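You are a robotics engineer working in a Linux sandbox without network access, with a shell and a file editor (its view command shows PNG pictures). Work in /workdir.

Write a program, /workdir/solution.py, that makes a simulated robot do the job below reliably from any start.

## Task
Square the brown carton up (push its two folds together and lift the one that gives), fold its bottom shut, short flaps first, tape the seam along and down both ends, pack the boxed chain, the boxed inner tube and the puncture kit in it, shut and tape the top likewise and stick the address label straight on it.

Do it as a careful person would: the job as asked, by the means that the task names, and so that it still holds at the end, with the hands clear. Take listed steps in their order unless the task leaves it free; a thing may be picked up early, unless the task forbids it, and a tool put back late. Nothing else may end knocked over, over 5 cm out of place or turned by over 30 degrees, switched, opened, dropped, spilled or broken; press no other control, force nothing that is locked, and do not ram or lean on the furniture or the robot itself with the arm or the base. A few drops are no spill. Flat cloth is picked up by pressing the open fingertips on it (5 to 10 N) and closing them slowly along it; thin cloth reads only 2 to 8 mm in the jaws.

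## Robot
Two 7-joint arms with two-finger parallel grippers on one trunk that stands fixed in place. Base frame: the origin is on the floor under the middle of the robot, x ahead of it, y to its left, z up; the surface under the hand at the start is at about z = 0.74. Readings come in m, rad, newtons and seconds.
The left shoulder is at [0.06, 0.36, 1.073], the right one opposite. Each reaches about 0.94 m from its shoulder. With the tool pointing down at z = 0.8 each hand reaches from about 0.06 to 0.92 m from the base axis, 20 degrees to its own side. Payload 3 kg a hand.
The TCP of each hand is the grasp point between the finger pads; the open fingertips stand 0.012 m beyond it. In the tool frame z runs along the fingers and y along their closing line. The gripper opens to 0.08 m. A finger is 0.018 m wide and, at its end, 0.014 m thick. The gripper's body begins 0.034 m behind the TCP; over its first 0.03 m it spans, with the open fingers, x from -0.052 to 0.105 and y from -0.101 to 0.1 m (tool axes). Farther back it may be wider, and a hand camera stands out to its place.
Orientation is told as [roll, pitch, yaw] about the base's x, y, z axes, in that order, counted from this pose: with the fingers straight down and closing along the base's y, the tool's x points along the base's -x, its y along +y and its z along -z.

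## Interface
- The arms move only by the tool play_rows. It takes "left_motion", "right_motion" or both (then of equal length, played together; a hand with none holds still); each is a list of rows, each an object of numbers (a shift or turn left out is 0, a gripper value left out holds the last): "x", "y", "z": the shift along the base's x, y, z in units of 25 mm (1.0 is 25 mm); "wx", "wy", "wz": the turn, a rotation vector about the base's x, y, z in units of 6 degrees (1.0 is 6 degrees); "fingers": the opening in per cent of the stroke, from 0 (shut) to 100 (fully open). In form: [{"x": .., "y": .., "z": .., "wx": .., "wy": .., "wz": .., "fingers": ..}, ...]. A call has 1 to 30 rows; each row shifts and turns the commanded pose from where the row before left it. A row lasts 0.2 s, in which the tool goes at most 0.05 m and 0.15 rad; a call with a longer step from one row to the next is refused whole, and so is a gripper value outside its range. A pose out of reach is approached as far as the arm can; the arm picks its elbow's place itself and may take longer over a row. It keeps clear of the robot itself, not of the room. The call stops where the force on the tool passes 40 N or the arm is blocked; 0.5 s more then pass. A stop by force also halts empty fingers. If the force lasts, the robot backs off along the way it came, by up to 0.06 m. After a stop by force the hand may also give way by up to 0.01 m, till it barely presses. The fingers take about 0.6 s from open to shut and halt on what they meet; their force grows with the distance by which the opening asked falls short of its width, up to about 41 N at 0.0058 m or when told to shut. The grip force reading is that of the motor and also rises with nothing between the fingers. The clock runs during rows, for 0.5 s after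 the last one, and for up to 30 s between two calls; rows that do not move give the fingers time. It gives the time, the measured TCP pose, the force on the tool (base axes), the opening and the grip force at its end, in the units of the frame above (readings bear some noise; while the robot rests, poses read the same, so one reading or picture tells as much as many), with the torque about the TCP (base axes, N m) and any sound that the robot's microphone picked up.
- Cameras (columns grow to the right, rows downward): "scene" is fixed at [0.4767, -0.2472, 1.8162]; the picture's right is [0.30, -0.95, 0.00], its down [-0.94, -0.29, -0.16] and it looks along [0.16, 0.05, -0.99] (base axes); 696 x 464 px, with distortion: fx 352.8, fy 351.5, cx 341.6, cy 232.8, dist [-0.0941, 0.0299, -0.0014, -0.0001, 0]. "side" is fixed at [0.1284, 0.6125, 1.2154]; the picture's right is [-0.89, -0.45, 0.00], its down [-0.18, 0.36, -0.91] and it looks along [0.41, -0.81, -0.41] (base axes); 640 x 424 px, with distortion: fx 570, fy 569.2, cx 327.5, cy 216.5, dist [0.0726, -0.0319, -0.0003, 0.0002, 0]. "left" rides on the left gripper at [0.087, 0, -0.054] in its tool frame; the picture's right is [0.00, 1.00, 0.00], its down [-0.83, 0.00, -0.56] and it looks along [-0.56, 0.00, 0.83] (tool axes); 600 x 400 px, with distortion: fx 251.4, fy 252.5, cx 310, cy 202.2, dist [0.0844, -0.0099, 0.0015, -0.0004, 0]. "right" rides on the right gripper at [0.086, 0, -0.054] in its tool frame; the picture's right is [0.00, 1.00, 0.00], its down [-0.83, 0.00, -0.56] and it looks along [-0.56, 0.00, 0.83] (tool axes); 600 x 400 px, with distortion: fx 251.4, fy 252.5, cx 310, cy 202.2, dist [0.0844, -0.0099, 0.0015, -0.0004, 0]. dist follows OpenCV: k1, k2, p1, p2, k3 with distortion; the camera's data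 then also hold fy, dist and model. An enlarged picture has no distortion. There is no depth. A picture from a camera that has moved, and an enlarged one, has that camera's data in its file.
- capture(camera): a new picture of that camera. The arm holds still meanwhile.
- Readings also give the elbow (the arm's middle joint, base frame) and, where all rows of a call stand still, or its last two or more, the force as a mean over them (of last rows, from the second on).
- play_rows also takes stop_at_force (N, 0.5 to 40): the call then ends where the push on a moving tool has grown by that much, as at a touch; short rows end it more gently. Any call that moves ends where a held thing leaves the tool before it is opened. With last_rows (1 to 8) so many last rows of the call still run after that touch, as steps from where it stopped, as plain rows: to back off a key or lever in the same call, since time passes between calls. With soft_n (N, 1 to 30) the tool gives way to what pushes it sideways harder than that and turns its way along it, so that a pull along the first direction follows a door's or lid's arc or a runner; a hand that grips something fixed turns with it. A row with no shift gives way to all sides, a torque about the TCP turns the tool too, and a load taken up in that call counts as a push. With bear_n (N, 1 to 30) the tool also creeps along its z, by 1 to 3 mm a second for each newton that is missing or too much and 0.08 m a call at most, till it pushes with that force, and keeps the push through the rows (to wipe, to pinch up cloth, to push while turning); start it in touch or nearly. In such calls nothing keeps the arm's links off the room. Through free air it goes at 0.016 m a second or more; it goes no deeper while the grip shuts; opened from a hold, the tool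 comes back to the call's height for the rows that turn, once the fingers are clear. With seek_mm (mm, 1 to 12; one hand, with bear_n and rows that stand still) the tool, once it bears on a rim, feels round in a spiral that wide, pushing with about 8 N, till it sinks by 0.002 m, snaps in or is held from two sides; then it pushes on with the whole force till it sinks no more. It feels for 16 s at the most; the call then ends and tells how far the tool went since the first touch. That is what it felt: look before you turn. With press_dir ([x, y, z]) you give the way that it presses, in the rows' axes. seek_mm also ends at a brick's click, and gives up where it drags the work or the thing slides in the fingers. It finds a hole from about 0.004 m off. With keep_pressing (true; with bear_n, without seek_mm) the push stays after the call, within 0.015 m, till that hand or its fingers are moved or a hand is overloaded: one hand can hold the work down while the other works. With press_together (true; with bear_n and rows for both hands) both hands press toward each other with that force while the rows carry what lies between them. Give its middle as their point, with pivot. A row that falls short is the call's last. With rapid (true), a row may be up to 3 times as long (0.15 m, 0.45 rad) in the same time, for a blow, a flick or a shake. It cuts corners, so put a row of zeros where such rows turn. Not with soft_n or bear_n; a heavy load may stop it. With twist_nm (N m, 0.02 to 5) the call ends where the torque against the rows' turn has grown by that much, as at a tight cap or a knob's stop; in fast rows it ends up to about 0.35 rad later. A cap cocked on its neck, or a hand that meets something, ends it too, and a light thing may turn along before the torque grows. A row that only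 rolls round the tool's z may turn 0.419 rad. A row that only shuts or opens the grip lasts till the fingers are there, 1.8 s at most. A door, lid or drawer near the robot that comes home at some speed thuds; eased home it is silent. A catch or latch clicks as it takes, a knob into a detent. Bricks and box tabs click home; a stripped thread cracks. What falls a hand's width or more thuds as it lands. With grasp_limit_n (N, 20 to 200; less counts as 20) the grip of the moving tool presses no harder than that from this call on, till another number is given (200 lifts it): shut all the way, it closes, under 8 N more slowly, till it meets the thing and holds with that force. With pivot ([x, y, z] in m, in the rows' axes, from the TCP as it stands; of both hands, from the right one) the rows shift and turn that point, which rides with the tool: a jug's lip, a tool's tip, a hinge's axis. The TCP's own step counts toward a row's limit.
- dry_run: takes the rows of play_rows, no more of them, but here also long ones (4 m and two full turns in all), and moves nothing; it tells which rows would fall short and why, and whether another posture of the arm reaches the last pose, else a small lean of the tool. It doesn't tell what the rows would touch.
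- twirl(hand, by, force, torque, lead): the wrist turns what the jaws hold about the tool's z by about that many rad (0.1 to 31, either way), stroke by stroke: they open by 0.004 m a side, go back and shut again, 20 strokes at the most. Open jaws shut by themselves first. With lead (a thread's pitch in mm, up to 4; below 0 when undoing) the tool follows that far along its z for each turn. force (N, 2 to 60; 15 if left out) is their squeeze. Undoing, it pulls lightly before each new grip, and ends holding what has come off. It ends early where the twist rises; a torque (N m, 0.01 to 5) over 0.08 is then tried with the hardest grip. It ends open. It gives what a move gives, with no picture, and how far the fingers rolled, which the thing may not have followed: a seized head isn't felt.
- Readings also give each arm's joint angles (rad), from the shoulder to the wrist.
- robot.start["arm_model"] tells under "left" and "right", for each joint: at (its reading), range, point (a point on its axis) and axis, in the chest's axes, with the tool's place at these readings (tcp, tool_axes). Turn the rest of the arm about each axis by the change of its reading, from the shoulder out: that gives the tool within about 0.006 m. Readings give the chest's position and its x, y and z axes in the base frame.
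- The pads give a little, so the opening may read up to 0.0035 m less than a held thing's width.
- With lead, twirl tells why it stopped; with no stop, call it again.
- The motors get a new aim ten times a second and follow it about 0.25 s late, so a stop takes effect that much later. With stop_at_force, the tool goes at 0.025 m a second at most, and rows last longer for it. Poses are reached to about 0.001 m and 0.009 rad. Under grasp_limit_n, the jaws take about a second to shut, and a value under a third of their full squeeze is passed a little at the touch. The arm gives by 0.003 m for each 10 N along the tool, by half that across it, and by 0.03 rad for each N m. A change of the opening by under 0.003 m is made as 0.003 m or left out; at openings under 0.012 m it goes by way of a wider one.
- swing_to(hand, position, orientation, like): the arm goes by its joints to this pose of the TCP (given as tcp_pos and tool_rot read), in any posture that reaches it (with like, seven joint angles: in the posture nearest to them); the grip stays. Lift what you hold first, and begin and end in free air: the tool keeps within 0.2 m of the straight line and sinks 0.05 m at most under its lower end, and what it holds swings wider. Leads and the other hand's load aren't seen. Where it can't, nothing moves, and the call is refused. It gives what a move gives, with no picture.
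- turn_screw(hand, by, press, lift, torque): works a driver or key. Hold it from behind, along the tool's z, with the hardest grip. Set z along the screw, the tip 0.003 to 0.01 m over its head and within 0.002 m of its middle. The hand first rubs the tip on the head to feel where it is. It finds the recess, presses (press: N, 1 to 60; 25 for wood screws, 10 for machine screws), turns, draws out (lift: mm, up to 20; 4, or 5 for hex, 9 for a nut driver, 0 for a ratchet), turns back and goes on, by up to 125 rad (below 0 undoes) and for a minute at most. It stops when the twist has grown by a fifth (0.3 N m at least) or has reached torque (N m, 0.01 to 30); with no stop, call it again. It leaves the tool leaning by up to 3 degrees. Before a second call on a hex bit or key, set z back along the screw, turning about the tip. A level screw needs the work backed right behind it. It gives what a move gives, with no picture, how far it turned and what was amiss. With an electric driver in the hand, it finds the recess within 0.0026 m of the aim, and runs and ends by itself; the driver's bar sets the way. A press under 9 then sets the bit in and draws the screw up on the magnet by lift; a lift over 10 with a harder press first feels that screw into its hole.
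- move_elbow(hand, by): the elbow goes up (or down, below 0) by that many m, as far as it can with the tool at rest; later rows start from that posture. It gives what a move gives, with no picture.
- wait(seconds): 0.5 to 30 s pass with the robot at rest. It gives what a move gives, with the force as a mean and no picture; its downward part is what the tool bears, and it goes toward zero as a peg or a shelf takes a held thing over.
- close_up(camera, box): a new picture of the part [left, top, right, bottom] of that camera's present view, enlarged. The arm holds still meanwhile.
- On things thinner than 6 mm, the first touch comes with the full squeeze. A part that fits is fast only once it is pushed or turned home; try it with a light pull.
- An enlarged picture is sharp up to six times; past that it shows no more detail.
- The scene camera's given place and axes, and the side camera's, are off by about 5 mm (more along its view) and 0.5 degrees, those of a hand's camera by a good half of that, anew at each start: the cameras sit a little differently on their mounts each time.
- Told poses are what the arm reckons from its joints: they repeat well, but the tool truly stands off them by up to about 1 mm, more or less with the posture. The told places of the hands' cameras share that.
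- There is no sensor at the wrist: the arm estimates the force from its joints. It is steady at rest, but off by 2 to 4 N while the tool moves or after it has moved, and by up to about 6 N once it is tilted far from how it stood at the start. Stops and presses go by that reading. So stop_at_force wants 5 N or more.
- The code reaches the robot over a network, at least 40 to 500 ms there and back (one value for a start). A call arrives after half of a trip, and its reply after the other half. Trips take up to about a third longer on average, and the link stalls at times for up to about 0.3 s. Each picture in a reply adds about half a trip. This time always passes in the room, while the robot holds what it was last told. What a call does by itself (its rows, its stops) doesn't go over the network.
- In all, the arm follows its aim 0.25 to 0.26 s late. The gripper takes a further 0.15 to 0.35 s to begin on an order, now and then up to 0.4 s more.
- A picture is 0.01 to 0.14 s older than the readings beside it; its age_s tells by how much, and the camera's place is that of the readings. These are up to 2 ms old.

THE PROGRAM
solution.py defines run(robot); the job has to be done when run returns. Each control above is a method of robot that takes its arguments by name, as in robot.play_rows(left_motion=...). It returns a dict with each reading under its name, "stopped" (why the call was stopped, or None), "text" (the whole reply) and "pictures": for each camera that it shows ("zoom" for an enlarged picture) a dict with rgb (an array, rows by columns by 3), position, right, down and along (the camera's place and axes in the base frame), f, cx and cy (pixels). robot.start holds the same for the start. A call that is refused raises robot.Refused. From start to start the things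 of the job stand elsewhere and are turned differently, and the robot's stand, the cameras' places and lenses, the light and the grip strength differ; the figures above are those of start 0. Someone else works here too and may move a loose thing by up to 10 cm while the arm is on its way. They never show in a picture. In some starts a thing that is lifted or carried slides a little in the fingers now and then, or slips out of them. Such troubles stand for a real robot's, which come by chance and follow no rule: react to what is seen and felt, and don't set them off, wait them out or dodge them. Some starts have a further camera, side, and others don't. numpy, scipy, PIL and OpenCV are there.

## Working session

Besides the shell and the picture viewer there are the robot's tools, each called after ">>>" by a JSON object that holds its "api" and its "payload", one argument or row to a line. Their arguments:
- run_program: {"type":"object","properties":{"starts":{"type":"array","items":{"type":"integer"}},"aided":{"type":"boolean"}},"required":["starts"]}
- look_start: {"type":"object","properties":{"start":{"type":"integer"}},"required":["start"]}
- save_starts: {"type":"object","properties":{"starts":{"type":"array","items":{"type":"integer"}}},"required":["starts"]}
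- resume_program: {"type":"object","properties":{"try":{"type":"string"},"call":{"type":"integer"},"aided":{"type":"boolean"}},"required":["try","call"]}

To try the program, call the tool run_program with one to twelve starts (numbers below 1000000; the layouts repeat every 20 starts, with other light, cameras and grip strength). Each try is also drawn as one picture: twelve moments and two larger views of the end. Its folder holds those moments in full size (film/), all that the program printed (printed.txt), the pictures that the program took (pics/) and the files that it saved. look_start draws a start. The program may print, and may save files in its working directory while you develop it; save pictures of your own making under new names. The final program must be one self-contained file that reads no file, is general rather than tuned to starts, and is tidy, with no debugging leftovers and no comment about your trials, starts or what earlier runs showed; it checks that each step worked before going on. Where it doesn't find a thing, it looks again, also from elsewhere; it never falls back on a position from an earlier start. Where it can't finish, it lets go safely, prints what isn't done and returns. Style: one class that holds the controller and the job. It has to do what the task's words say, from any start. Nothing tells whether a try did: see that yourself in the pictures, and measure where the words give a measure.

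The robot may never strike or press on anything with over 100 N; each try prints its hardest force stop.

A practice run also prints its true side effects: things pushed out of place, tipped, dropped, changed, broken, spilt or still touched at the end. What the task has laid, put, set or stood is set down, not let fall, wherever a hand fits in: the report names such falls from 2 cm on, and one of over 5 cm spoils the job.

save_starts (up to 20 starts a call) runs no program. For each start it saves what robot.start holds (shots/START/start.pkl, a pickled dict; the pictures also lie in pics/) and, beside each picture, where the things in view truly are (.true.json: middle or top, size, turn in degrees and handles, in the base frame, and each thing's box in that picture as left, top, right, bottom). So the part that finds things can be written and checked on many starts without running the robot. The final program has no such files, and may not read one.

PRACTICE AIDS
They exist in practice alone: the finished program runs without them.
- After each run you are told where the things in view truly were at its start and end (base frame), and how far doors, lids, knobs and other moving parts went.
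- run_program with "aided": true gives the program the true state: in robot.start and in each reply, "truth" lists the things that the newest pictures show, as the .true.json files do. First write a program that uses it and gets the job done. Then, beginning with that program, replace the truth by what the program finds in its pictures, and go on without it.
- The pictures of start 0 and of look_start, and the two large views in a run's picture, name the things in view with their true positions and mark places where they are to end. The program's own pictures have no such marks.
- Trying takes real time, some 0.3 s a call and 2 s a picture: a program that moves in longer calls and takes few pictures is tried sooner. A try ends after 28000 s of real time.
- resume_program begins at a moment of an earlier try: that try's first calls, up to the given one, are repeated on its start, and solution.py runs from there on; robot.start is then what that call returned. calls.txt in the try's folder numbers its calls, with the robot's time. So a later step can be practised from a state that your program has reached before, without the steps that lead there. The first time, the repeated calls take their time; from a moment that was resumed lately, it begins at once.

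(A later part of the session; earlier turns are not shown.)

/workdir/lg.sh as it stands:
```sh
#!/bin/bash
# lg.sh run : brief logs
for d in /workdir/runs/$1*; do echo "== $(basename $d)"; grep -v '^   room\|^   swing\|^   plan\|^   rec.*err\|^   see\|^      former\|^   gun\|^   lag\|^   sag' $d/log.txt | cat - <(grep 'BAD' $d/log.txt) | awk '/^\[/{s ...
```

>>> {"api": "run_program", "payload": {
  "starts": [21,26,27,30,32,33,34,36,38,39],
  "aided": true
}}

```text
start 21: the program ran to its end; ended at 894 s after 371 calls; force stops 0; side effects: none; picture: runs/072_start21/film.png
truly, at the start (base frame, m): brown carton middle [0.696, -0.069, 0.742], turned -117.0 degrees; boxed chain middle [0.638, 0.223, 0.757], turned -4.0 degrees; brown carton inside top [0.661, -0.051, 0.818], turned -117.0 degrees; boxed inner tube middle [0.644, 0.302, 0.766], turned -4.0 degrees; puncture kit middle [0.632, 0.143, 0.756], turned -4.0 degrees; address label middle [0.829, -0.339, 0.815], turned -96.0 degrees; order tray middle [0.638, 0.223, 0.747], turned -94.0 degrees; brown carton right bottom flap middle [0.54, -0.197, 0.744], turned to -0.0 degrees (shut 90.0, open 0.0); brown carton back bottom flap middle [0.552, -0.164, 0.751], turned to 0.0 degrees (shut 90.0, open 0.0); brown carton back wall middle [0.627, -0.202, 0.751], turned to 178.0 degrees (shut 90.0, open 0.0); brown carton left bottom flap middle [0.641, -0.001, 0.748], turned to 0.0 degrees (shut 90.0, open 0.0); brown carton front bottom flap middle [0.621, -0.031, 0.742], turned to 0.0 degrees (shut 90.0, open 0.0); brown carton back top flap middle [0.701, -0.241, 0.751], turned to 0.0 degrees (shut 90.0, open 0.0); brown carton left wall middle [0.712, -0.038, 0.748], turned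 to 2.0 degrees (shut 90.0, open 0.0); red tape gun middle [0.623, -0.495, 0.769], turned -106.0 degrees; folded orange t-shirt middle [0.91, 0.308, 0.771], turned -89.0 degrees
truly, at the end (base frame, m): brown carton middle [0.647, -0.09, 0.787], turned -17.0 degrees; boxed chain middle [0.563, -0.149, 0.76], turned -109.0 degrees; brown carton inside top [0.625, -0.164, 0.748], turned -17.0 degrees; boxed inner tube middle [0.631, -0.166, 0.766], turned -108.0 degrees; puncture kit middle [0.629, -0.165, 0.8], turned -108.0 degrees; address label middle [0.623, -0.202, 0.835], turned -107.0 degrees; red tape gun middle [0.622, -0.496, 0.769], turned -106.0 degrees
truly, parts that move: brown carton right bottom flap turns from 90 (shut) to 0 (open) degrees: -0 at the start, -0 to 150.2 on the way, 89.7 at the end; brown carton back bottom flap turns from 90 (shut) to 0 (open) degrees: 0 at the start, -1.9 to 90.3 on the way, 90 at the end; brown carton back wall turns from 90 (shut) to 0 (open) degrees: 178 at the start, 45.5 to 178 on the way, 91.3 at the end; brown carton left bottom flap turns from 90 (shut) to 0 (open) degrees: 0 at the start, 0 to 149.1 on the way, 89.7 at the end; brown carton front bottom flap turns from 90 (shut) to 0 (open) degrees: 0 at the start, 0 to 90.3 on the way, 90 at the end; brown carton back top flap turns from 90 (shut) to 0 (open) degrees: 0 at the start, -130.5 to 90.3 on the way, 90.2 at the end; brown carton left wall turns from 90 (shut) to 0 (open) degrees: 2 at the start, 2 to 134.5 on the way, 88.7 at the end; brown carton right top flap turns from 90 (shut) to 0 (open) degrees: -0 at the start, -0.9 to 132.8 on the way, 90 at the end
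The carton is packed, taped and labelled.

start 26: the program ran to its end; ended at 918 s after 391 calls; force stops 0; side effects: none; picture: runs/072_start26/film.png
truly, at the start (base frame, m): brown carton middle [0.645, -0.108, 0.742], turned -98.0 degrees; boxed chain middle [0.648, 0.16, 0.757], turned -4.0 degrees; brown carton inside top [0.606, -0.103, 0.818], turned -98.0 degrees; boxed inner tube middle [0.653, 0.24, 0.766], turned -4.0 degrees; puncture kit middle [0.642, 0.08, 0.756], turned -4.0 degrees; address label middle [0.837, -0.34, 0.815], turned -96.0 degrees; brown carton back wall middle [0.624, -0.257, 0.751], turned to 178.0 degrees (shut 90.0, open 0.0); brown carton back top flap middle [0.707, -0.269, 0.751], turned to 0.0 degrees (shut 90.0, open 0.0); brown carton back bottom flap middle [0.541, -0.245, 0.751], turned to 0.0 degrees (shut 90.0, open 0.0); order tray middle [0.648, 0.16, 0.747], turned -94.0 degrees; brown carton right bottom flap middle [0.54, -0.28, 0.744], turned to -0.0 degrees (shut 90.0, open 0.0); brown carton front top flap middle [0.728, -0.12, 0.742], turned to 0.0 degrees (shut 90.0, open 0.0); brown carton front bottom flap middle [0.562, -0.097, 0.742], turned to 0.0 degrees (shut 90.0, open 0.0); brown carton left wall middle [0.65, -0.074, 0.748], turned to 2.0 degrees (shut 90.0, open 0.0); label feeder middle [0.863, -0.342, 0.777], turned -96.0 degrees; brown carton left top flap middle [0.729, -0.085, 0.748], turned to 0.0 degrees (shut 90.0, open 0.0)
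truly, at the end (base frame, m): brown carton middle [0.623, -0.031, 0.787], turned -6.0 degrees; boxed chain middle [0.555, -0.102, 0.76], turned -98.0 degrees; brown carton inside top [0.615, -0.107, 0.748], turned -6.0 degrees; boxed inner tube middle [0.621, -0.108, 0.766], turned -97.0 degrees; puncture kit middle [0.617, -0.109, 0.8], turned -98.0 degrees; address label middle [0.606, -0.142, 0.835], turned -97.0 degrees; red tape gun middle [0.646, -0.535, 0.769], turned -87.0 degrees
truly, parts that move: brown carton back wall turns from 90 (shut) to 0 (open) degrees: 178 at the start, 45 to 178 on the way, 91.8 at the end; brown carton back top flap turns from 90 (shut) to 0 (open) degrees: 0 at the start, -131.7 to 90.3 on the way, 90.1 at the end; brown carton back bottom flap turns from 90 (shut) to 0 (open) degrees: 0 at the start, -1.9 to 90.3 on the way, 90 at the end; brown carton right bottom flap turns from 90 (shut) to 0 (open) degrees: -0 at the start, -0 to 151.5 on the way, 89.7 at the end; brown carton front top flap turns from 90 (shut) to 0 (open) degrees: 0 at the start, -132.2 to 90.3 on the way, 90.2 at the end; brown carton front bottom flap turns from 90 (shut) to 0 (open) degrees: 0 at the start, 0 to 90.3 on the way, 90 at the end; brown carton left wall turns from 90 (shut) to 0 (open) degrees: 2 at the start, 2 to 135 on the way, 88.2 at the end; brown carton left top flap turns from 90 (shut) to 0 (open) degrees: 0 at the start, -0.4 to 129.6 on the way, 89.9 at the end
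The carton is packed, taped and labelled.

start 27: the program ran to its end; ended at 1047 s after 375 calls; force stops 0; side effects: none; picture: runs/072_start27/film.png
truly, at the start (base frame, m): brown carton middle [0.705, -0.182, 0.742], turned -96.0 degrees; boxed chain middle [0.637, 0.103, 0.757], turned 2.0 degrees; brown carton inside top [0.665, -0.178, 0.818], turned -96.0 degrees; boxed inner tube middle [0.634, 0.183, 0.766], turned 2.0 degrees; puncture kit middle [0.639, 0.023, 0.756], turned 2.0 degrees; address label middle [0.856, -0.407, 0.815], turned -91.0 degrees; brown carton back bottom flap middle [0.606, -0.322, 0.751], turned to 0.0 degrees (shut 90.0, open 0.0); brown carton right bottom flap middle [0.606, -0.358, 0.744], turned to -0.0 degrees (shut 90.0, open 0.0); brown carton back wall middle [0.689, -0.331, 0.751], turned to 178.0 degrees (shut 90.0, open 0.0); brown carton right wall middle [0.686, -0.366, 0.744], turned to 2.0 degrees (shut 90.0, open 0.0); order tray middle [0.637, 0.103, 0.747], turned -88.0 degrees; brown carton front bottom flap middle [0.621, -0.173, 0.742], turned to 0.0 degrees (shut 90.0, open 0.0); brown carton left bottom flap middle [0.629, -0.139, 0.748], turned to 0.0 degrees (shut 90.0, open 0.0); brown carton right top flap middle [0.765, -0.374, 0.744], turned to -0.0 degrees (shut 90.0, open 0.0); brown carton back top flap middle [0.773, -0.34, 0.751], turned to 0.0 degrees (shut 90.0, open 0.0); red tape gun middle [0.631, -0.591, 0.769], turned -78.0 degrees
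truly, at the end (base frame, m): brown carton middle [0.639, -0.175, 0.787], turned -20.0 degrees; boxed chain middle [0.553, -0.226, 0.76], turned -110.0 degrees; brown carton inside top [0.613, -0.247, 0.748], turned -20.0 degrees; boxed inner tube middle [0.618, -0.248, 0.766], turned -110.0 degrees; puncture kit middle [0.615, -0.248, 0.8], turned 70.0 degrees; address label middle [0.608, -0.282, 0.835], turned -108.0 degrees; red tape gun middle [0.632, -0.594, 0.769], turned -78.0 degrees
truly, parts that move: brown carton back bottom flap turns from 90 (shut) to 0 (open) degrees: 0 at the start, -1.9 to 90.3 on the way, 90 at the end; brown carton right bottom flap turns from 90 (shut) to 0 (open) degrees: -0 at the start, -0 to 149.6 on the way, 89.7 at the end; brown carton back wall turns from 90 (shut) to 0 (open) degrees: 178 at the start, 45 to 178 on the way, 91.6 at the end; brown carton right wall turns from 90 (shut) to 0 (open) degrees: 2 at the start, 2 to 135 on the way, 88.4 at the end; brown carton front bottom flap turns from 90 (shut) to 0 (open) degrees: 0 at the start, 0 to 90.3 on the way, 90 at the end; brown carton left bottom flap turns from 90 (shut) to 0 (open) degrees: 0 at the start, 0 to 149.6 on the way, 89.7 at the end; brown carton right top flap turns from 90 (shut) to 0 (open) degrees: -0 at the start, -0 to 127.7 on the way, 90 at the end; brown carton back top flap turns from 90 (shut) to 0 (open) degrees: 0 at the start, -128.4 to 90 on the way, 89.8 at the end
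The carton is packed, taped and labelled.

start 30: the program ran to its end; ended at 1006 s after 372 calls; force stops 0; side effects: none; picture: runs/072_start30/film.png
truly, at the start (base frame, m): brown carton middle [0.633, -0.061, 0.742], turned -70.0 degrees; boxed chain middle [0.592, 0.245, 0.757], turned 1.0 degrees; brown carton inside top [0.596, -0.074, 0.819], turned -70.0 degrees; boxed inner tube middle [0.591, 0.325, 0.766], turned 1.0 degrees; puncture kit middle [0.594, 0.165, 0.756], turned 1.0 degrees; address label middle [0.797, -0.349, 0.815], turned -97.0 degrees; order tray middle [0.592, 0.245, 0.747], turned -89.0 degrees; folded orange t-shirt middle [0.86, 0.307, 0.771], turned -89.0 degrees; folded orange t-shirt middle [0.868, 0.312, 0.75], turned -91.0 degrees; brown carton back bottom flap middle [0.605, -0.23, 0.751], turned to 0.3 degrees (shut 90.0, open 0.0); brown carton left top flap middle [0.697, -0.001, 0.749], turned to 0.0 degrees (shut 90.0, open 0.0); brown carton front bottom flap middle [0.554, -0.089, 0.742], turned to 0.0 degrees (shut 90.0, open 0.0); brown carton left bottom flap middle [0.546, -0.055, 0.749], turned to 0.0 degrees (shut 90.0, open 0.0); brown carton right bottom flap middle [0.621, -0.262, 0.744], turned to -0.0 degrees (shut 90.0, open 0.0); brown carton left wall middle [0.621, -0.028, 0.749], turned to 2.0 degrees (shut 90.0, open 0.0); brown carton back wall middle [0.684, -0.202, 0.751], turned to 178.0 degrees (shut 90.0, open 0.0)
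truly, at the end (base frame, m): brown carton middle [0.644, -0.063, 0.787], turned -21.0 degrees; boxed chain middle [0.56, -0.114, 0.76], turned -112.0 degrees; brown carton inside top [0.617, -0.135, 0.748], turned -21.0 degrees; boxed inner tube middle [0.62, -0.139, 0.766], turned -112.0 degrees; puncture kit middle [0.619, -0.136, 0.8], turned -112.0 degrees; address label middle [0.604, -0.169, 0.835], turned -111.0 degrees; red tape gun middle [0.601, -0.487, 0.769], turned -103.0 degrees; order tray middle [0.592, 0.245, 0.747], turned -89.0 degrees
truly, parts that move: brown carton back bottom flap turns from 90 (shut) to 0 (open) degrees: 0.3 at the start, -1.9 to 90.3 on the way, 90 at the end; brown carton left top flap turns from 90 (shut) to 0 (open) degrees: 0 at the start, 0 to 132.1 on the way, 90 at the end; brown carton front bottom flap turns from 90 (shut) to 0 (open) degrees: 0 at the start, 0 to 90.3 on the way, 90 at the end; brown carton left bottom flap turns from 90 (shut) to 0 (open) degrees: 0 at the start, 0 to 148.9 on the way, 89.7 at the end; brown carton right bottom flap turns from 90 (shut) to 0 (open) degrees: -0 at the start, -0 to 149.3 on the way, 89.7 at the end; brown carton left wall turns from 90 (shut) to 0 (open) degrees: 2 at the start, 2 to 135 on the way, 88.2 at the end; brown carton back wall turns from 90 (shut) to 0 (open) degrees: 178 at the start, 45 to 178 on the way, 91.8 at the end; brown carton right wall turns from 90 (shut) to 0 (open) degrees: 2 at the start, 2 to 135 on the way, 88.2 at the end
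The carton is packed, taped and labelled.

start 32: the program ran to its end; ended at 1077 s after 389 calls; force stops 0; side effects: none; picture: runs/072_start32/film.png
truly, at the start (base frame, m): brown carton middle [0.471, -0.118, 0.742], turned -86.0 degrees; boxed chain middle [0.448, 0.166, 0.757], turned -8.0 degrees; brown carton inside top [0.431, -0.121, 0.818], turned -86.0 degrees; boxed inner tube middle [0.459, 0.245, 0.766], turned -8.0 degrees; puncture kit middle [0.437, 0.087, 0.756], turned -8.0 degrees; address label middle [0.669, -0.346, 0.815], turned -93.0 degrees; brown carton back top flap middle [0.564, -0.262, 0.751], turned to 0.0 degrees (shut 90.0, open 0.0); brown carton right top flap middle [0.562, -0.298, 0.744], turned to -0.0 degrees (shut 90.0, open 0.0); order tray middle [0.448, 0.166, 0.747], turned -98.0 degrees; brown carton back wall middle [0.48, -0.268, 0.751], turned to 178.0 degrees (shut 90.0, open 0.0); label feeder middle [0.695, -0.348, 0.777], turned -93.0 degrees; brown carton right wall middle [0.482, -0.303, 0.744], turned to 2.0 degrees (shut 90.0, open 0.0); folded orange t-shirt middle [0.71, 0.257, 0.771], turned -89.0 degrees; brown carton back bottom flap middle [0.396, -0.273, 0.751], turned to 0.0 degrees (shut 90.0, open 0.0); brown carton right bottom flap middle [0.402, -0.308, 0.744], turned to -0.0 degrees (shut 90.0, open 0.0); brown carton front top flap middle [0.554, -0.113, 0.742], turned to 0.0 degrees (shut 90.0, open 0.0)
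truly, at the end (base frame, m): brown carton middle [0.635, -0.091, 0.787], turned -25.0 degrees; boxed chain middle [0.546, -0.135, 0.76], turned -117.0 degrees; brown carton inside top [0.602, -0.161, 0.748], turned -25.0 degrees; boxed inner tube middle [0.603, -0.16, 0.766], turned -117.0 degrees; puncture kit middle [0.609, -0.162, 0.8], turned -117.0 degrees; address label middle [0.589, -0.194, 0.835], turned -114.0 degrees; red tape gun middle [0.417, -0.564, 0.769], turned -97.0 degrees; order tray middle [0.448, 0.166, 0.747], turned -98.0 degrees
truly, parts that move: brown carton back top flap turns from 90 (shut) to 0 (open) degrees: 0 at the start, -131.4 to 90.3 on the way, 90.1 at the end; brown carton right top flap turns from 90 (shut) to 0 (open) degrees: -0 at the start, -0.5 to 129.7 on the way, 90 at the end; brown carton back wall turns from 90 (shut) to 0 (open) degrees: 178 at the start, 45 to 178 on the way, 91.4 at the end; brown carton right wall turns from 90 (shut) to 0 (open) degrees: 2 at the start, 2 to 135 on the way, 88.6 at the end; brown carton back bottom flap turns from 90 (shut) to 0 (open) degrees: 0 at the start, -2 to 90.4 on the way, 90 at the end; brown carton right bottom flap turns from 90 (shut) to 0 (open) degrees: -0 at the start, -0 to 151.9 on the way, 89.7 at the end; brown carton front top flap turns from 90 (shut) to 0 (open) degrees: 0 at the start, -131.7 to 90.3 on the way, 90.3 at the end; brown carton left top flap turns from 90 (shut) to 0 (open) degrees: 0 at the start, -0.1 to 131.7 on the way, 90 at the end
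The carton is packed, taped and labelled.

start 33: the program ran to its end; ended at 863 s after 350 calls; force stops 0; side effects: none; picture: runs/072_start33/film.png
truly, at the start (base frame, m): brown carton middle [0.564, -0.147, 0.742], turned -89.0 degrees; boxed chain middle [0.539, 0.123, 0.757], turned -9.0 degrees; brown carton inside top [0.524, -0.148, 0.818], turned -89.0 degrees; boxed inner tube middle [0.551, 0.202, 0.766], turned -9.0 degrees; puncture kit middle [0.527, 0.044, 0.756], turned -9.0 degrees; address label middle [0.774, -0.429, 0.815], turned -81.0 degrees; order tray middle [0.539, 0.123, 0.747], turned -99.0 degrees; brown carton back bottom flap middle [0.483, -0.298, 0.751], turned to 0.0 degrees (shut 90.0, open 0.0); brown carton right bottom flap middle [0.487, -0.333, 0.744], turned to -0.0 degrees (shut 90.0, open 0.0); brown carton back wall middle [0.567, -0.297, 0.751], turned to 178.0 degrees (shut 90.0, open 0.0); brown carton right wall middle [0.567, -0.332, 0.744], turned to 2.0 degrees (shut 90.0, open 0.0); brown carton left wall middle [0.563, -0.112, 0.748], turned to 2.0 degrees (shut 90.0, open 0.0); brown carton left bottom flap middle [0.483, -0.113, 0.748], turned to 0.0 degrees (shut 90.0, open 0.0); brown carton back top flap middle [0.65, -0.295, 0.751], turned to 0.0 degrees (shut 90.0, open 0.0); brown carton left top flap middle [0.643, -0.11, 0.748], turned to 0.0 degrees (shut 90.0, open 0.0); brown carton right top flap middle [0.647, -0.33, 0.744], turned to -0.0 degrees (shut 90.0, open 0.0)
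truly, at the end (base frame, m): brown carton middle [0.671, -0.148, 0.787], turned -22.0 degrees; boxed chain middle [0.584, -0.195, 0.76], turned 68.0 degrees; brown carton inside top [0.642, -0.219, 0.748], turned -22.0 degrees; boxed inner tube middle [0.643, -0.219, 0.766], turned -111.0 degrees; puncture kit middle [0.645, -0.219, 0.8], turned 70.0 degrees; address label middle [0.628, -0.252, 0.835], turned -112.0 degrees; red tape gun middle [0.538, -0.605, 0.769], turned -77.0 degrees
truly, parts that move: brown carton back bottom flap turns from 90 (shut) to 0 (open) degrees: 0 at the start, -1.8 to 90.4 on the way, 90 at the end; brown carton right bottom flap turns from 90 (shut) to 0 (open) degrees: -0 at the start, -0 to 151.7 on the way, 89.7 at the end; brown carton back wall turns from 90 (shut) to 0 (open) degrees: 178 at the start, 45 to 178 on the way, 91.2 at the end; brown carton right wall turns from 90 (shut) to 0 (open) degrees: 2 at the start, 2 to 135 on the way, 88.8 at the end; brown carton left wall turns from 90 (shut) to 0 (open) degrees: 2 at the start, 2 to 135 on the way, 88.8 at the end; brown carton left bottom flap turns from 90 (shut) to 0 (open) degrees: 0 at the start, 0 to 146.4 on the way, 89.7 at the end; brown carton back top flap turns from 90 (shut) to 0 (open) degrees: 0 at the start, -131 to 90.3 on the way, 90.2 at the end; brown carton left top flap turns from 90 (shut) to 0 (open) degrees: 0 at the start, -0.5 to 130.1 on the way, 89.9 at the end
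The carton is packed, taped and labelled.

start 34: the program ran to its end; ended at 1146 s after 439 calls; force stops 0; side effects: none; picture: runs/072_start34/film.png
truly, at the start (base frame, m): brown carton middle [0.569, -0.099, 0.742], turned -86.0 degrees; boxed chain middle [0.553, 0.209, 0.757], turned 4.0 degrees; brown carton inside top [0.53, -0.102, 0.819], turned -86.0 degrees; boxed inner tube middle [0.547, 0.289, 0.766], turned 4.0 degrees; puncture kit middle [0.56, 0.129, 0.756], turned 4.0 degrees; address label middle [0.744, -0.305, 0.815], turned -98.0 degrees; order tray middle [0.553, 0.209, 0.747], turned -86.0 degrees; brown carton back wall middle [0.579, -0.249, 0.751], turned to 178.0 degrees (shut 90.0, open 0.0); brown carton right wall middle [0.581, -0.284, 0.744], turned to 2.0 degrees (shut 90.0, open 0.0); brown carton back top flap middle [0.663, -0.243, 0.751], turned to 0.0 degrees (shut 90.0, open 0.0); brown carton back bottom flap middle [0.495, -0.254, 0.751], turned to 0.0 degrees (shut 90.0, open 0.0); brown carton right top flap middle [0.661, -0.279, 0.744], turned to 0.0 degrees (shut 90.0, open 0.0); brown carton right bottom flap middle [0.501, -0.289, 0.744], turned to -0.0 degrees (shut 90.0, open 0.0); label feeder middle [0.769, -0.308, 0.777], turned -98.0 degrees; brown carton left wall middle [0.567, -0.064, 0.749], turned to 2.0 degrees (shut 90.0, open 0.0); brown carton front top flap middle [0.653, -0.094, 0.742], turned to 0.0 degrees (shut 90.0, open 0.0)
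truly, at the end (base frame, m): brown carton middle [0.641, -0.014, 0.787], turned -4.0 degrees; boxed chain middle [0.569, -0.087, 0.76], turned -95.0 degrees; brown carton inside top [0.636, -0.091, 0.748], turned -4.0 degrees; boxed inner tube middle [0.644, -0.09, 0.766], turned -93.0 degrees; puncture kit middle [0.638, -0.091, 0.8], turned -94.0 degrees; address label middle [0.642, -0.129, 0.835], turned -93.0 degrees; red tape gun middle [0.544, -0.52, 0.769], turned -99.0 degrees; order tray middle [0.553, 0.209, 0.747], turned -86.0 degrees
truly, parts that move: brown carton back wall turns from 90 (shut) to 0 (open) degrees: 178 at the start, 45 to 178 on the way, 91.8 at the end; brown carton right wall turns from 90 (shut) to 0 (open) degrees: 2 at the start, 2 to 135 on the way, 88.2 at the end; brown carton back top flap turns from 90 (shut) to 0 (open) degrees: 0 at the start, -131.4 to 90.3 on the way, 90.2 at the end; brown carton back bottom flap turns from 90 (shut) to 0 (open) degrees: 0 at the start, -1.9 to 90.3 on the way, 90 at the end; brown carton right top flap turns from 90 (shut) to 0 (open) degrees: 0 at the start, -0.7 to 130.5 on the way, 90 at the end; brown carton right bottom flap turns from 90 (shut) to 0 (open) degrees: -0 at the start, -0 to 150.5 on the way, 89.7 at the end; brown carton left wall turns from 90 (shut) to 0 (open) degrees: 2 at the start, 2 to 135 on the way, 88.2 at the end; brown carton front top flap turns from 90 (shut) to 0 (open) degrees: 0 at the start, -132.4 to 90.3 on the way, 90.3 at the end
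The carton is packed, taped and labelled.

start 36: the program ran to its end; ended at 977 s after 411 calls; force stops 0; side effects: none; picture: runs/072_start36/film.png
truly, at the start (base frame, m): boxed chain middle [0.478, 0.115, 0.757], turned -2.0 degrees; brown carton inside top [0.427, -0.155, 0.818], turned -86.0 degrees; boxed inner tube middle [0.48, 0.195, 0.766], turned -2.0 degrees; puncture kit middle [0.475, 0.035, 0.756], turned -2.0 degrees; address label middle [0.699, -0.442, 0.815], turned -70.0 degrees; folded orange t-shirt middle [0.76, 0.207, 0.771], turned -89.0 degrees; folded orange t-shirt middle [0.768, 0.212, 0.75], turned -91.0 degrees; brown carton back wall middle [0.477, -0.302, 0.751], turned to 178.0 degrees (shut 90.0, open 0.0); brown carton right wall middle [0.479, -0.338, 0.744], turned to 2.0 degrees (shut 90.0, open 0.0); brown carton back top flap middle [0.56, -0.297, 0.751], turned to 0.0 degrees (shut 90.0, open 0.0); brown carton back bottom flap middle [0.393, -0.308, 0.751], turned to 0.0 degrees (shut 90.0, open 0.0); brown carton right top flap middle [0.559, -0.332, 0.744], turned to -0.0 degrees (shut 90.0, open 0.0); brown carton right bottom flap middle [0.399, -0.343, 0.744], turned to -0.0 degrees (shut 90.0, open 0.0); order tray middle [0.478, 0.115, 0.747], turned -92.0 degrees; label feeder middle [0.723, -0.433, 0.777], turned -70.0 degrees; brown carton front top flap middle [0.55, -0.147, 0.742], turned to 0.0 degrees (shut 90.0, open 0.0)
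truly, at the end (base frame, m): brown carton middle [0.683, -0.065, 0.787], turned -22.0 degrees; boxed chain middle [0.592, -0.112, 0.76], turned 68.0 degrees; brown carton inside top [0.654, -0.136, 0.748], turned -22.0 degrees; boxed inner tube middle [0.659, -0.139, 0.766], turned 68.0 degrees; puncture kit middle [0.659, -0.136, 0.8], turned 68.0 degrees; address label middle [0.641, -0.167, 0.835], turned -111.0 degrees; red tape gun middle [0.476, -0.621, 0.769], turned -109.0 degrees; order tray middle [0.478, 0.115, 0.747], turned -92.0 degrees
truly, parts that move: brown carton back wall turns from 90 (shut) to 0 (open) degrees: 178 at the start, 45.1 to 178 on the way, 91.7 at the end; brown carton right wall turns from 90 (shut) to 0 (open) degrees: 2 at the start, 2 to 134.9 on the way, 88.3 at the end; brown carton back top flap turns from 90 (shut) to 0 (open) degrees: 0 at the start, -130.9 to 90.3 on the way, 90.2 at the end; brown carton back bottom flap turns from 90 (shut) to 0 (open) degrees: 0 at the start, -1.8 to 90.3 on the way, 90 at the end; brown carton right top flap turns from 90 (shut) to 0 (open) degrees: -0 at the start, -0 to 130.9 on the way, 89.9 at the end; brown carton right bottom flap turns from 90 (shut) to 0 (open) degrees: -0 at the start, -0 to 149.4 on the way, 89.7 at the end; brown carton front top flap turns from 90 (shut) to 0 (open) degrees: 0 at the start, -132.7 to 90.3 on the way, 90.2 at the end; brown carton left top flap turns from 90 (shut) to 0 (open) degrees: 0 at the start, -0.1 to 128.1 on the way, 89.9 at the end
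The carton is packed, taped and labelled.

start 38: the program ran to its end; ended at 885 s after 364 calls; force stops 0; side effects: none; picture: runs/072_start38/film.png
truly, at the start (base frame, m): brown carton middle [0.52, -0.026, 0.742], turned -85.0 degrees; boxed chain middle [0.491, 0.268, 0.757], turned 9.0 degrees; brown carton inside top [0.48, -0.029, 0.818], turned -85.0 degrees; boxed inner tube middle [0.479, 0.347, 0.766], turned 9.0 degrees; puncture kit middle [0.503, 0.189, 0.756], turned 9.0 degrees; address label middle [0.715, -0.259, 0.815], turned -114.0 degrees; brown carton back bottom flap middle [0.449, -0.182, 0.751], turned to 0.0 degrees (shut 90.0, open 0.0); brown carton back wall middle [0.533, -0.175, 0.751], turned to 178.0 degrees (shut 90.0, open 0.0); brown carton back top flap middle [0.616, -0.168, 0.751], turned to 0.0 degrees (shut 90.0, open 0.0); brown carton front bottom flap middle [0.436, -0.033, 0.742], turned to 0.0 degrees (shut 90.0, open 0.0); order tray middle [0.491, 0.268, 0.747], turned -81.0 degrees; brown carton left bottom flap middle [0.437, 0.002, 0.748], turned to 0.0 degrees (shut 90.0, open 0.0); brown carton left wall middle [0.517, 0.009, 0.748], turned to 2.0 degrees (shut 90.0, open 0.0); brown carton front top flap middle [0.603, -0.019, 0.742], turned to 0.0 degrees (shut 90.0, open 0.0); folded orange t-shirt middle [0.76, 0.357, 0.771], turned -89.0 degrees; brown carton left top flap middle [0.596, 0.016, 0.748], turned to 0.0 degrees (shut 90.0, open 0.0)
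truly, at the end (base frame, m): brown carton middle [0.679, 0.021, 0.787], turned -28.0 degrees; boxed chain middle [0.583, -0.013, 0.76], turned -120.0 degrees; brown carton inside top [0.643, -0.047, 0.748], turned -28.0 degrees; boxed inner tube middle [0.648, -0.047, 0.766], turned -119.0 degrees; puncture kit middle [0.648, -0.046, 0.8], turned -118.0 degrees; address label middle [0.631, -0.081, 0.835], turned -119.0 degrees; red tape gun middle [0.474, -0.459, 0.769], turned -102.0 degrees; order tray middle [0.491, 0.268, 0.747], turned -81.0 degrees
truly, parts that move: brown carton back bottom flap turns from 90 (shut) to 0 (open) degrees: 0 at the start, -1.9 to 90 on the way, 90 at the end; brown carton back wall turns from 90 (shut) to 0 (open) degrees: 178 at the start, 45 to 178 on the way, 91.7 at the end; brown carton back top flap turns from 90 (shut) to 0 (open) degrees: 0 at the start, -133.2 to 90.3 on the way, 90.2 at the end; brown carton front bottom flap turns from 90 (shut) to 0 (open) degrees: 0 at the start, 0 to 90.3 on the way, 90 at the end; brown carton left bottom flap turns from 90 (shut) to 0 (open) degrees: 0 at the start, 0 to 150 on the way, 89.7 at the end; brown carton left wall turns from 90 (shut) to 0 (open) degrees: 2 at the start, 2 to 135 on the way, 88.3 at the end; brown carton front top flap turns from 90 (shut) to 0 (open) degrees: 0 at the start, -131.1 to 90.3 on the way, 90.3 at the end; brown carton left top flap turns from 90 (shut) to 0 (open) degrees: 0 at the start, 0 to 130.1 on the way, 90 at the end
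The carton is packed, taped and labelled.

start 39: the program ran to its end; ended at 920 s after 387 calls; force stops 0; side effects: none; picture: runs/072_start39/film.png
truly, at the start (base frame, m): brown carton middle [0.612, -0.005, 0.742], turned -67.0 degrees; boxed chain middle [0.577, 0.29, 0.757], turned -5.0 degrees; brown carton inside top [0.576, -0.021, 0.818], turned -67.0 degrees; boxed inner tube middle [0.584, 0.37, 0.766], turned -5.0 degrees; puncture kit middle [0.57, 0.211, 0.756], turned -5.0 degrees; address label middle [0.825, -0.304, 0.815], turned -80.0 degrees; brown carton back bottom flap middle [0.594, -0.176, 0.751], turned to 0.0 degrees (shut 90.0, open 0.0); brown carton right bottom flap middle [0.611, -0.207, 0.744], turned to -0.0 degrees (shut 90.0, open 0.0); brown carton back wall middle [0.671, -0.143, 0.751], turned to 178.0 degrees (shut 90.0, open 0.0); brown carton front bottom flap middle [0.535, -0.038, 0.742], turned to 0.0 degrees (shut 90.0, open 0.0); brown carton right wall middle [0.685, -0.176, 0.744], turned to 2.0 degrees (shut 90.0, open 0.0); brown carton left bottom flap middle [0.525, -0.004, 0.748], turned to 0.0 degrees (shut 90.0, open 0.0); order tray middle [0.577, 0.29, 0.747], turned -95.0 degrees; brown carton left wall middle [0.598, 0.027, 0.748], turned to 2.0 degrees (shut 90.0, open 0.0); brown carton back top flap middle [0.748, -0.11, 0.751], turned to 0.0 degrees (shut 90.0, open 0.0); red tape gun middle [0.554, -0.452, 0.769], turned -84.0 degrees
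truly, at the end (base frame, m): brown carton middle [0.638, -0.02, 0.787], turned -11.0 degrees; boxed chain middle [0.56, -0.082, 0.76], turned -102.0 degrees; brown carton inside top [0.624, -0.096, 0.748], turned -11.0 degrees; boxed inner tube middle [0.628, -0.095, 0.766], turned -102.0 degrees; puncture kit middle [0.628, -0.095, 0.8], turned -102.0 degrees; address label middle [0.622, -0.132, 0.835], turned -102.0 degrees; red tape gun middle [0.553, -0.456, 0.769], turned -85.0 degrees; order tray middle [0.577, 0.29, 0.747], turned -95.0 degrees
truly, parts that move: brown carton back bottom flap turns from 90 (shut) to 0 (open) degrees: 0 at the start, -1.9 to 90.3 on the way, 90 at the end; brown carton right bottom flap turns from 90 (shut) to 0 (open) degrees: -0 at the start, -0 to 149.7 on the way, 89.7 at the end; brown carton back wall turns from 90 (shut) to 0 (open) degrees: 178 at the start, 45 to 178 on the way, 91.7 at the end; brown carton front bottom flap turns from 90 (shut) to 0 (open) degrees: 0 at the start, 0 to 90.3 on the way, 90 at the end; brown carton right wall turns from 90 (shut) to 0 (open) degrees: 2 at the start, 2 to 135 on the way, 88.3 at the end; brown carton left bottom flap turns from 90 (shut) to 0 (open) degrees: 0 at the start, 0 to 149.2 on the way, 89.7 at the end; brown carton left wall turns from 90 (shut) to 0 (open) degrees: 2 at the start, 2 to 135 on the way, 88.3 at the end; brown carton back top flap turns from 90 (shut) to 0 (open) degrees: 0 at the start, -131.2 to 90.3 on the way, 90.2 at the end
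The carton is packed, taped and labelled.
```

```bash
cd /workdir; ./lg.sh 072 170 | grep -v "packed True\|tape True" | head -300
```

```text
== 072_start21
[5] text 149 travel: right row 5: the arm is stretched; short by 0.017 m and 0.017 rad)
[12] ~moved boxed chain [0.622, -0.066, 0.767] y-99.0 -> [0.565, -0.136, 0.768] y-108.0 t0 call 242
[12] ~moved boxed inner tube [0.692, -0.073, 0.773] y-97.0 -> [0.633, -0.154, 0.774] y-106.0 t0 call 242
[14] ~moved boxed chain [0.565, -0.136, 0.76] y-108.0 -> [0.561, -0.152, 0.76] y-108.0 t0 call 279
[14] ~moved boxed inner tube [0.633, -0.154, 0.766] y-106.0 -> [0.629, -0.17, 0.766] y-106.0 t0 call 279
[14] ~moved puncture kit [0.631, -0.154, 0.801] y-107.0 -> [0.627, -0.17, 0.8] y-107.0 t0 call 279
[17] label (array([ 7., -38.]), np.float64(0.0)) [0.623, -0.202, 0.835] -107.0 0
[17] label (array([ 8., -38.]), np.float64(0.0)) [0.623, -0.202, 0.835] -107.0 0
[17] END call 371 t894 real 1535
[17] see[102] inverted r0.018 (0.655,-0.069,-4.5) [92 92 52 36 -1] q0.31 dguess [ 1 -3 -1] | err [ 2.6 -1.6 -1.5] true [91. 90. 52. 52. -2.] BAD 6s
[17] see[171] on end r0.018 (0.656,-0.064,-4.6) [90 90 90 90 0] q0.28 dguess [ 0 3 -1] | err [0.4 5.2 0.2] true [nan nan nan nan -3.] BAD 6s
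== 072_start26
[11] ~moved boxed chain [0.604, -0.123, 0.768] y-95.0 -> [0.558, -0.105, 0.768] y-97.0 t0 call 218
[12] ~moved boxed chain [0.561, -0.105, 0.767] y-99.0 -> [0.56, -0.189, 0.767] y-106.0 t0 call 249
[12] ~moved boxed inner tube [0.626, -0.113, 0.773] y-98.0 -> [0.624, -0.205, 0.773] y-105.0 t0 call 249
[17] ~moved boxed chain [0.561, -0.191, 0.766] y-108.0 -> [0.57, -0.103, 0.762] y-95.0 t2 call 358
[17] ~moved boxed inner tube [0.625, -0.208, 0.773] y-108.0 -> [0.635, -0.106, 0.771] y-95.0 t3 call 358
[17] ~moved puncture kit [0.62, -0.209, 0.807] y-108.0 -> [0.63, -0.107, 0.805] y-95.0 t3 call 358
[17] ~moved boxed chain [0.567, -0.103, 0.76] y-95.0 -> [0.555, -0.102, 0.76] y-98.0 t0 call 375
[17] ~moved boxed inner tube [0.633, -0.106, 0.766] y-95.0 -> [0.621, -0.108, 0.766] y-97.0 t0 call 375
[17] ~moved puncture kit [0.629, -0.108, 0.8] y-95.0 -> [0.617, -0.109, 0.8] y-98.0 t0 call 375
[17] label (array([ -6., -36.]), np.float64(-0.6)) [0.606, -0.142, 0.835] -97.0 0
[17] label (array([ -7., -36.]), np.float64(0.0)) [0.606, -0.142, 0.835] -97.0 0
[17] END call 391 t918 real 2730
[17] see[98] inverted r0.018 (0.639,-0.124,1.0) [92 92 36 36 0] q0.32 dguess [ 4 -3 0] | err [ 5. -0.5 -0. ] true [91. 90. 52. 52. -2.] BAD 8s
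== 072_start27
[17] text 344 travel: right row 16: the arm is stretched; short by 0.021 m and 0.122 rad)
[17] label (array([ 7., -35.]), np.float64(1.7)) [0.608, -0.282, 0.835] -108.0 0
[17] label (array([ 7., -35.]), np.float64(1.1)) [0.608, -0.282, 0.835] -108.0 0
[17] END call 375 t1047 real 1666
[17] see[106] inverted r0.018 (0.633,-0.151,-3.6) [92 92 36 52 -3] q0.31 dguess [-1 0 0] | err [0.1 1.8 0.4] true [90. 90. 52. 51. -2.] BAD 4s
== 072_start30
[12] ~moved boxed chain [0.594, -0.052, 0.766] y-94.0 -> [0.561, -0.111, 0.767] y-110.0 t0 call 241
[12] ~moved boxed inner tube [0.658, -0.059, 0.772] y-94.0 -> [0.621, -0.136, 0.773] y-110.0 t0 call 241
[17] label (array([ -4., -38.]), np.float64(0.0)) [0.604, -0.169, 0.835] -111.0 0
[17] label (array([ 2., -38.]), np.float64(0.0)) [0.604, -0.169, 0.835] -111.0 0
[17] END call 372 t1006 real 2779
== 072_start32
[11] ~moved boxed inner tube [0.459, 0.245, 0.766] y-8.0 -> [0.438, 0.19, 0.766] y-9.0 t0 call 230
[11] NOT staying boxed inner tube
[12] ~moved boxed chain [0.445, -0.122, 0.767] y-103.0 -> [0.553, -0.119, 0.768] y-115.0 t0 call 258
[12] ~moved boxed inner tube [0.506, -0.135, 0.773] y-104.0 -> [0.61, -0.144, 0.774] y-116.0 t0 call 258
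[14] ~moved boxed chain [0.551, -0.121, 0.76] y-116.0 -> [0.544, -0.136, 0.76] y-116.0 t0 call 295
[14] ~moved boxed inner tube [0.608, -0.146, 0.766] y-116.0 -> [0.601, -0.162, 0.766] y-116.0 t0 call 295
[14] ~moved puncture kit [0.614, -0.149, 0.8] y-116.0 -> [0.607, -0.164, 0.8] y-116.0 t0 call 295
[17] label (array([ -2., -37.]), np.float64(1.7)) [0.589, -0.194, 0.835] -114.0 0
[17] label (array([ -1., -37.]), np.float64(1.7)) [0.589, -0.194, 0.835] -114.0 0
[17] END call 389 t1077 real 1696
== 072_start33
[17] ~moved boxed inner tube [0.655, -0.22, 0.766] y-109.0 -> [0.643, -0.219, 0.766] y-111.0 t0 call 334
[17] ~moved puncture kit [0.657, -0.22, 0.8] y73.0 -> [0.645, -0.219, 0.8] y70.0 t0 call 334
[17] label (array([ -2., -37.]), np.float64(0.0)) [0.628, -0.252, 0.835] -112.0 0
[17] label (array([ -2., -37.]), np.float64(-0.6)) [0.628, -0.252, 0.835] -112.0 0
[17] END call 350 t863 real 1548
[17] see[75] inverted r0.018 (0.623,-0.119,-1.6) [87 91 0 0 0] q0.30 dguess [ 3 1 -3] | err [ 1.2 0.6 -2.6] true [92. 88. 0. 0. -3.] BAD 2s
== 072_start34
[5] text 127 round_near_edge: right row 6: joint 2, 6 at its end (1 is at the shoulder); short by 0.008 m and 0.017 rad)
[5] FAIL a pose is out of reach ['__call__:1763', 'f:1879', 'tape:1532', 'run_tape:1509', 'round_near_edge:1470', 'move:617']
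[5] text 128 travel: right row 2: joint 6 at its end (1 is at the shoulder); short by 0.032 m and 0.017 rad)
[5] tape False seam 0.68 [0.02 0. 0.03 0.8 0.78 0.78]
[15] ~moved boxed chain [0.438, -0.139, 0.766] y-106.0 -> [0.572, -0.088, 0.762] y-95.0 t2 call 348
[15] ~moved boxed inner tube [0.511, -0.157, 0.774] y-104.0 -> [0.646, -0.091, 0.771] y-93.0 t3 call 348
[15] ~moved puncture kit [0.504, -0.156, 0.808] y-105.0 -> [0.639, -0.091, 0.806] y-94.0 t3 call 348
[15] REFUSED swing_to it found no way there; nothing moved
[17] label (array([ 5., -38.]), np.float64(0.0)) [0.642, -0.129, 0.835] -93.0 0
[17] label (array([ 7., -38.]), np.float64(0.0)) [0.642, -0.129, 0.835] -93.0 0
[17] END call 438 t1146 real 2237
== 072_start36
[15] text 299 round_near_edge: right row 4: joint 2, 6 at its end (1 is at the shoulder); short by 0.007 m and 0.017 rad)
[15] FAIL a pose is out of reach ['__call__:1763', 'f:1879', 'tape:1532', 'run_tape:1509', 'round_near_edge:1470', 'move:617']
[15] text 300 travel: right row 2: joint 2, 6 at its end (1 is at the shoulder); short by 0.012 m and 0.017 rad)
[15] text 301 travel: right row 2: joint 2, 6 at its end (1 is at the shoulder); short by 0.023 m and 0.017 rad)
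[15] tape False seam 0.67 [0.01 0.02 0.07 0.74 0.77 0.79]
[17] label (array([ -1., -38.]), np.float64(-0.6)) [0.641, -0.167, 0.835] -111.0 0
[17] label (array([ -1., -34.]), np.float64(0.0)) [0.641, -0.167, 0.835] -111.0 0
[17] END call 411 t977 real 2979
[17] see[85] inverted r0.018 (0.593,-0.117,9.9) [92 92 36 52 0] q0.35 dguess [2 3 0] | err [ 0.6 -0.8 -0.1] true [90. 90. 52. 52. -2.] BAD 5s
[17] see[401] upright r0.018 (0.654,-0.131,-20.9) [90 90 90 90 0] q0.26 dguess [-7 5 0] | err [-2.6 5.6 1.1] true [90. 90. 90. 90. -2.] BAD 3s
== 072_start38
[12] ~moved boxed chain [0.532, 0.016, 0.768] y-106.0 -> [0.588, -0.013, 0.768] y-117.0 t0 call 237
[12] ~moved boxed inner tube [0.602, -0.002, 0.774] y-105.0 -> [0.653, -0.045, 0.774] y-116.0 t0 call 237
[17] label (array([ 3., -37.]), np.float64(0.0)) [0.631, -0.081, 0.835] -119.0 0
[17] label (array([ 4., -37.]), np.float64(-0.6)) [0.631, -0.081, 0.835] -119.0 0
[17] END call 364 t885 real 1490
== 072_start39
[12] ~moved boxed chain [0.574, -0.013, 0.766] y-96.0 -> [0.565, -0.08, 0.766] y-100.0 t0 call 225
[12] ~moved boxed inner tube [0.642, -0.021, 0.772] y-96.0 -> [0.633, -0.092, 0.772] y-100.0 t0 call 225
[15] stop call 284 step: stopped in row 4 (right hand): the held thing left the tool; the commanded pose is now the measured one
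[15] FAIL stopped in row 4 (right hand): the held thing left the tool; the commanded pose is now the ['__call__:1763', 'f:1879', 'tape:1532', 'run_tape:1488', 'take_gun:1
[15] tape False seam 0.01 [0.05 0.04 0.03 0. 0.02 0.02]
[17] label (array([ 3., -36.]), np.float64(0.0)) [0.622, -0.132, 0.835] -102.0 0
[17] label (array([ 3., -36.]), np.float64(0.0)) [0.622, -0.132, 0.835] -102.0 0
[17] END call 387 t920 real 1999
```

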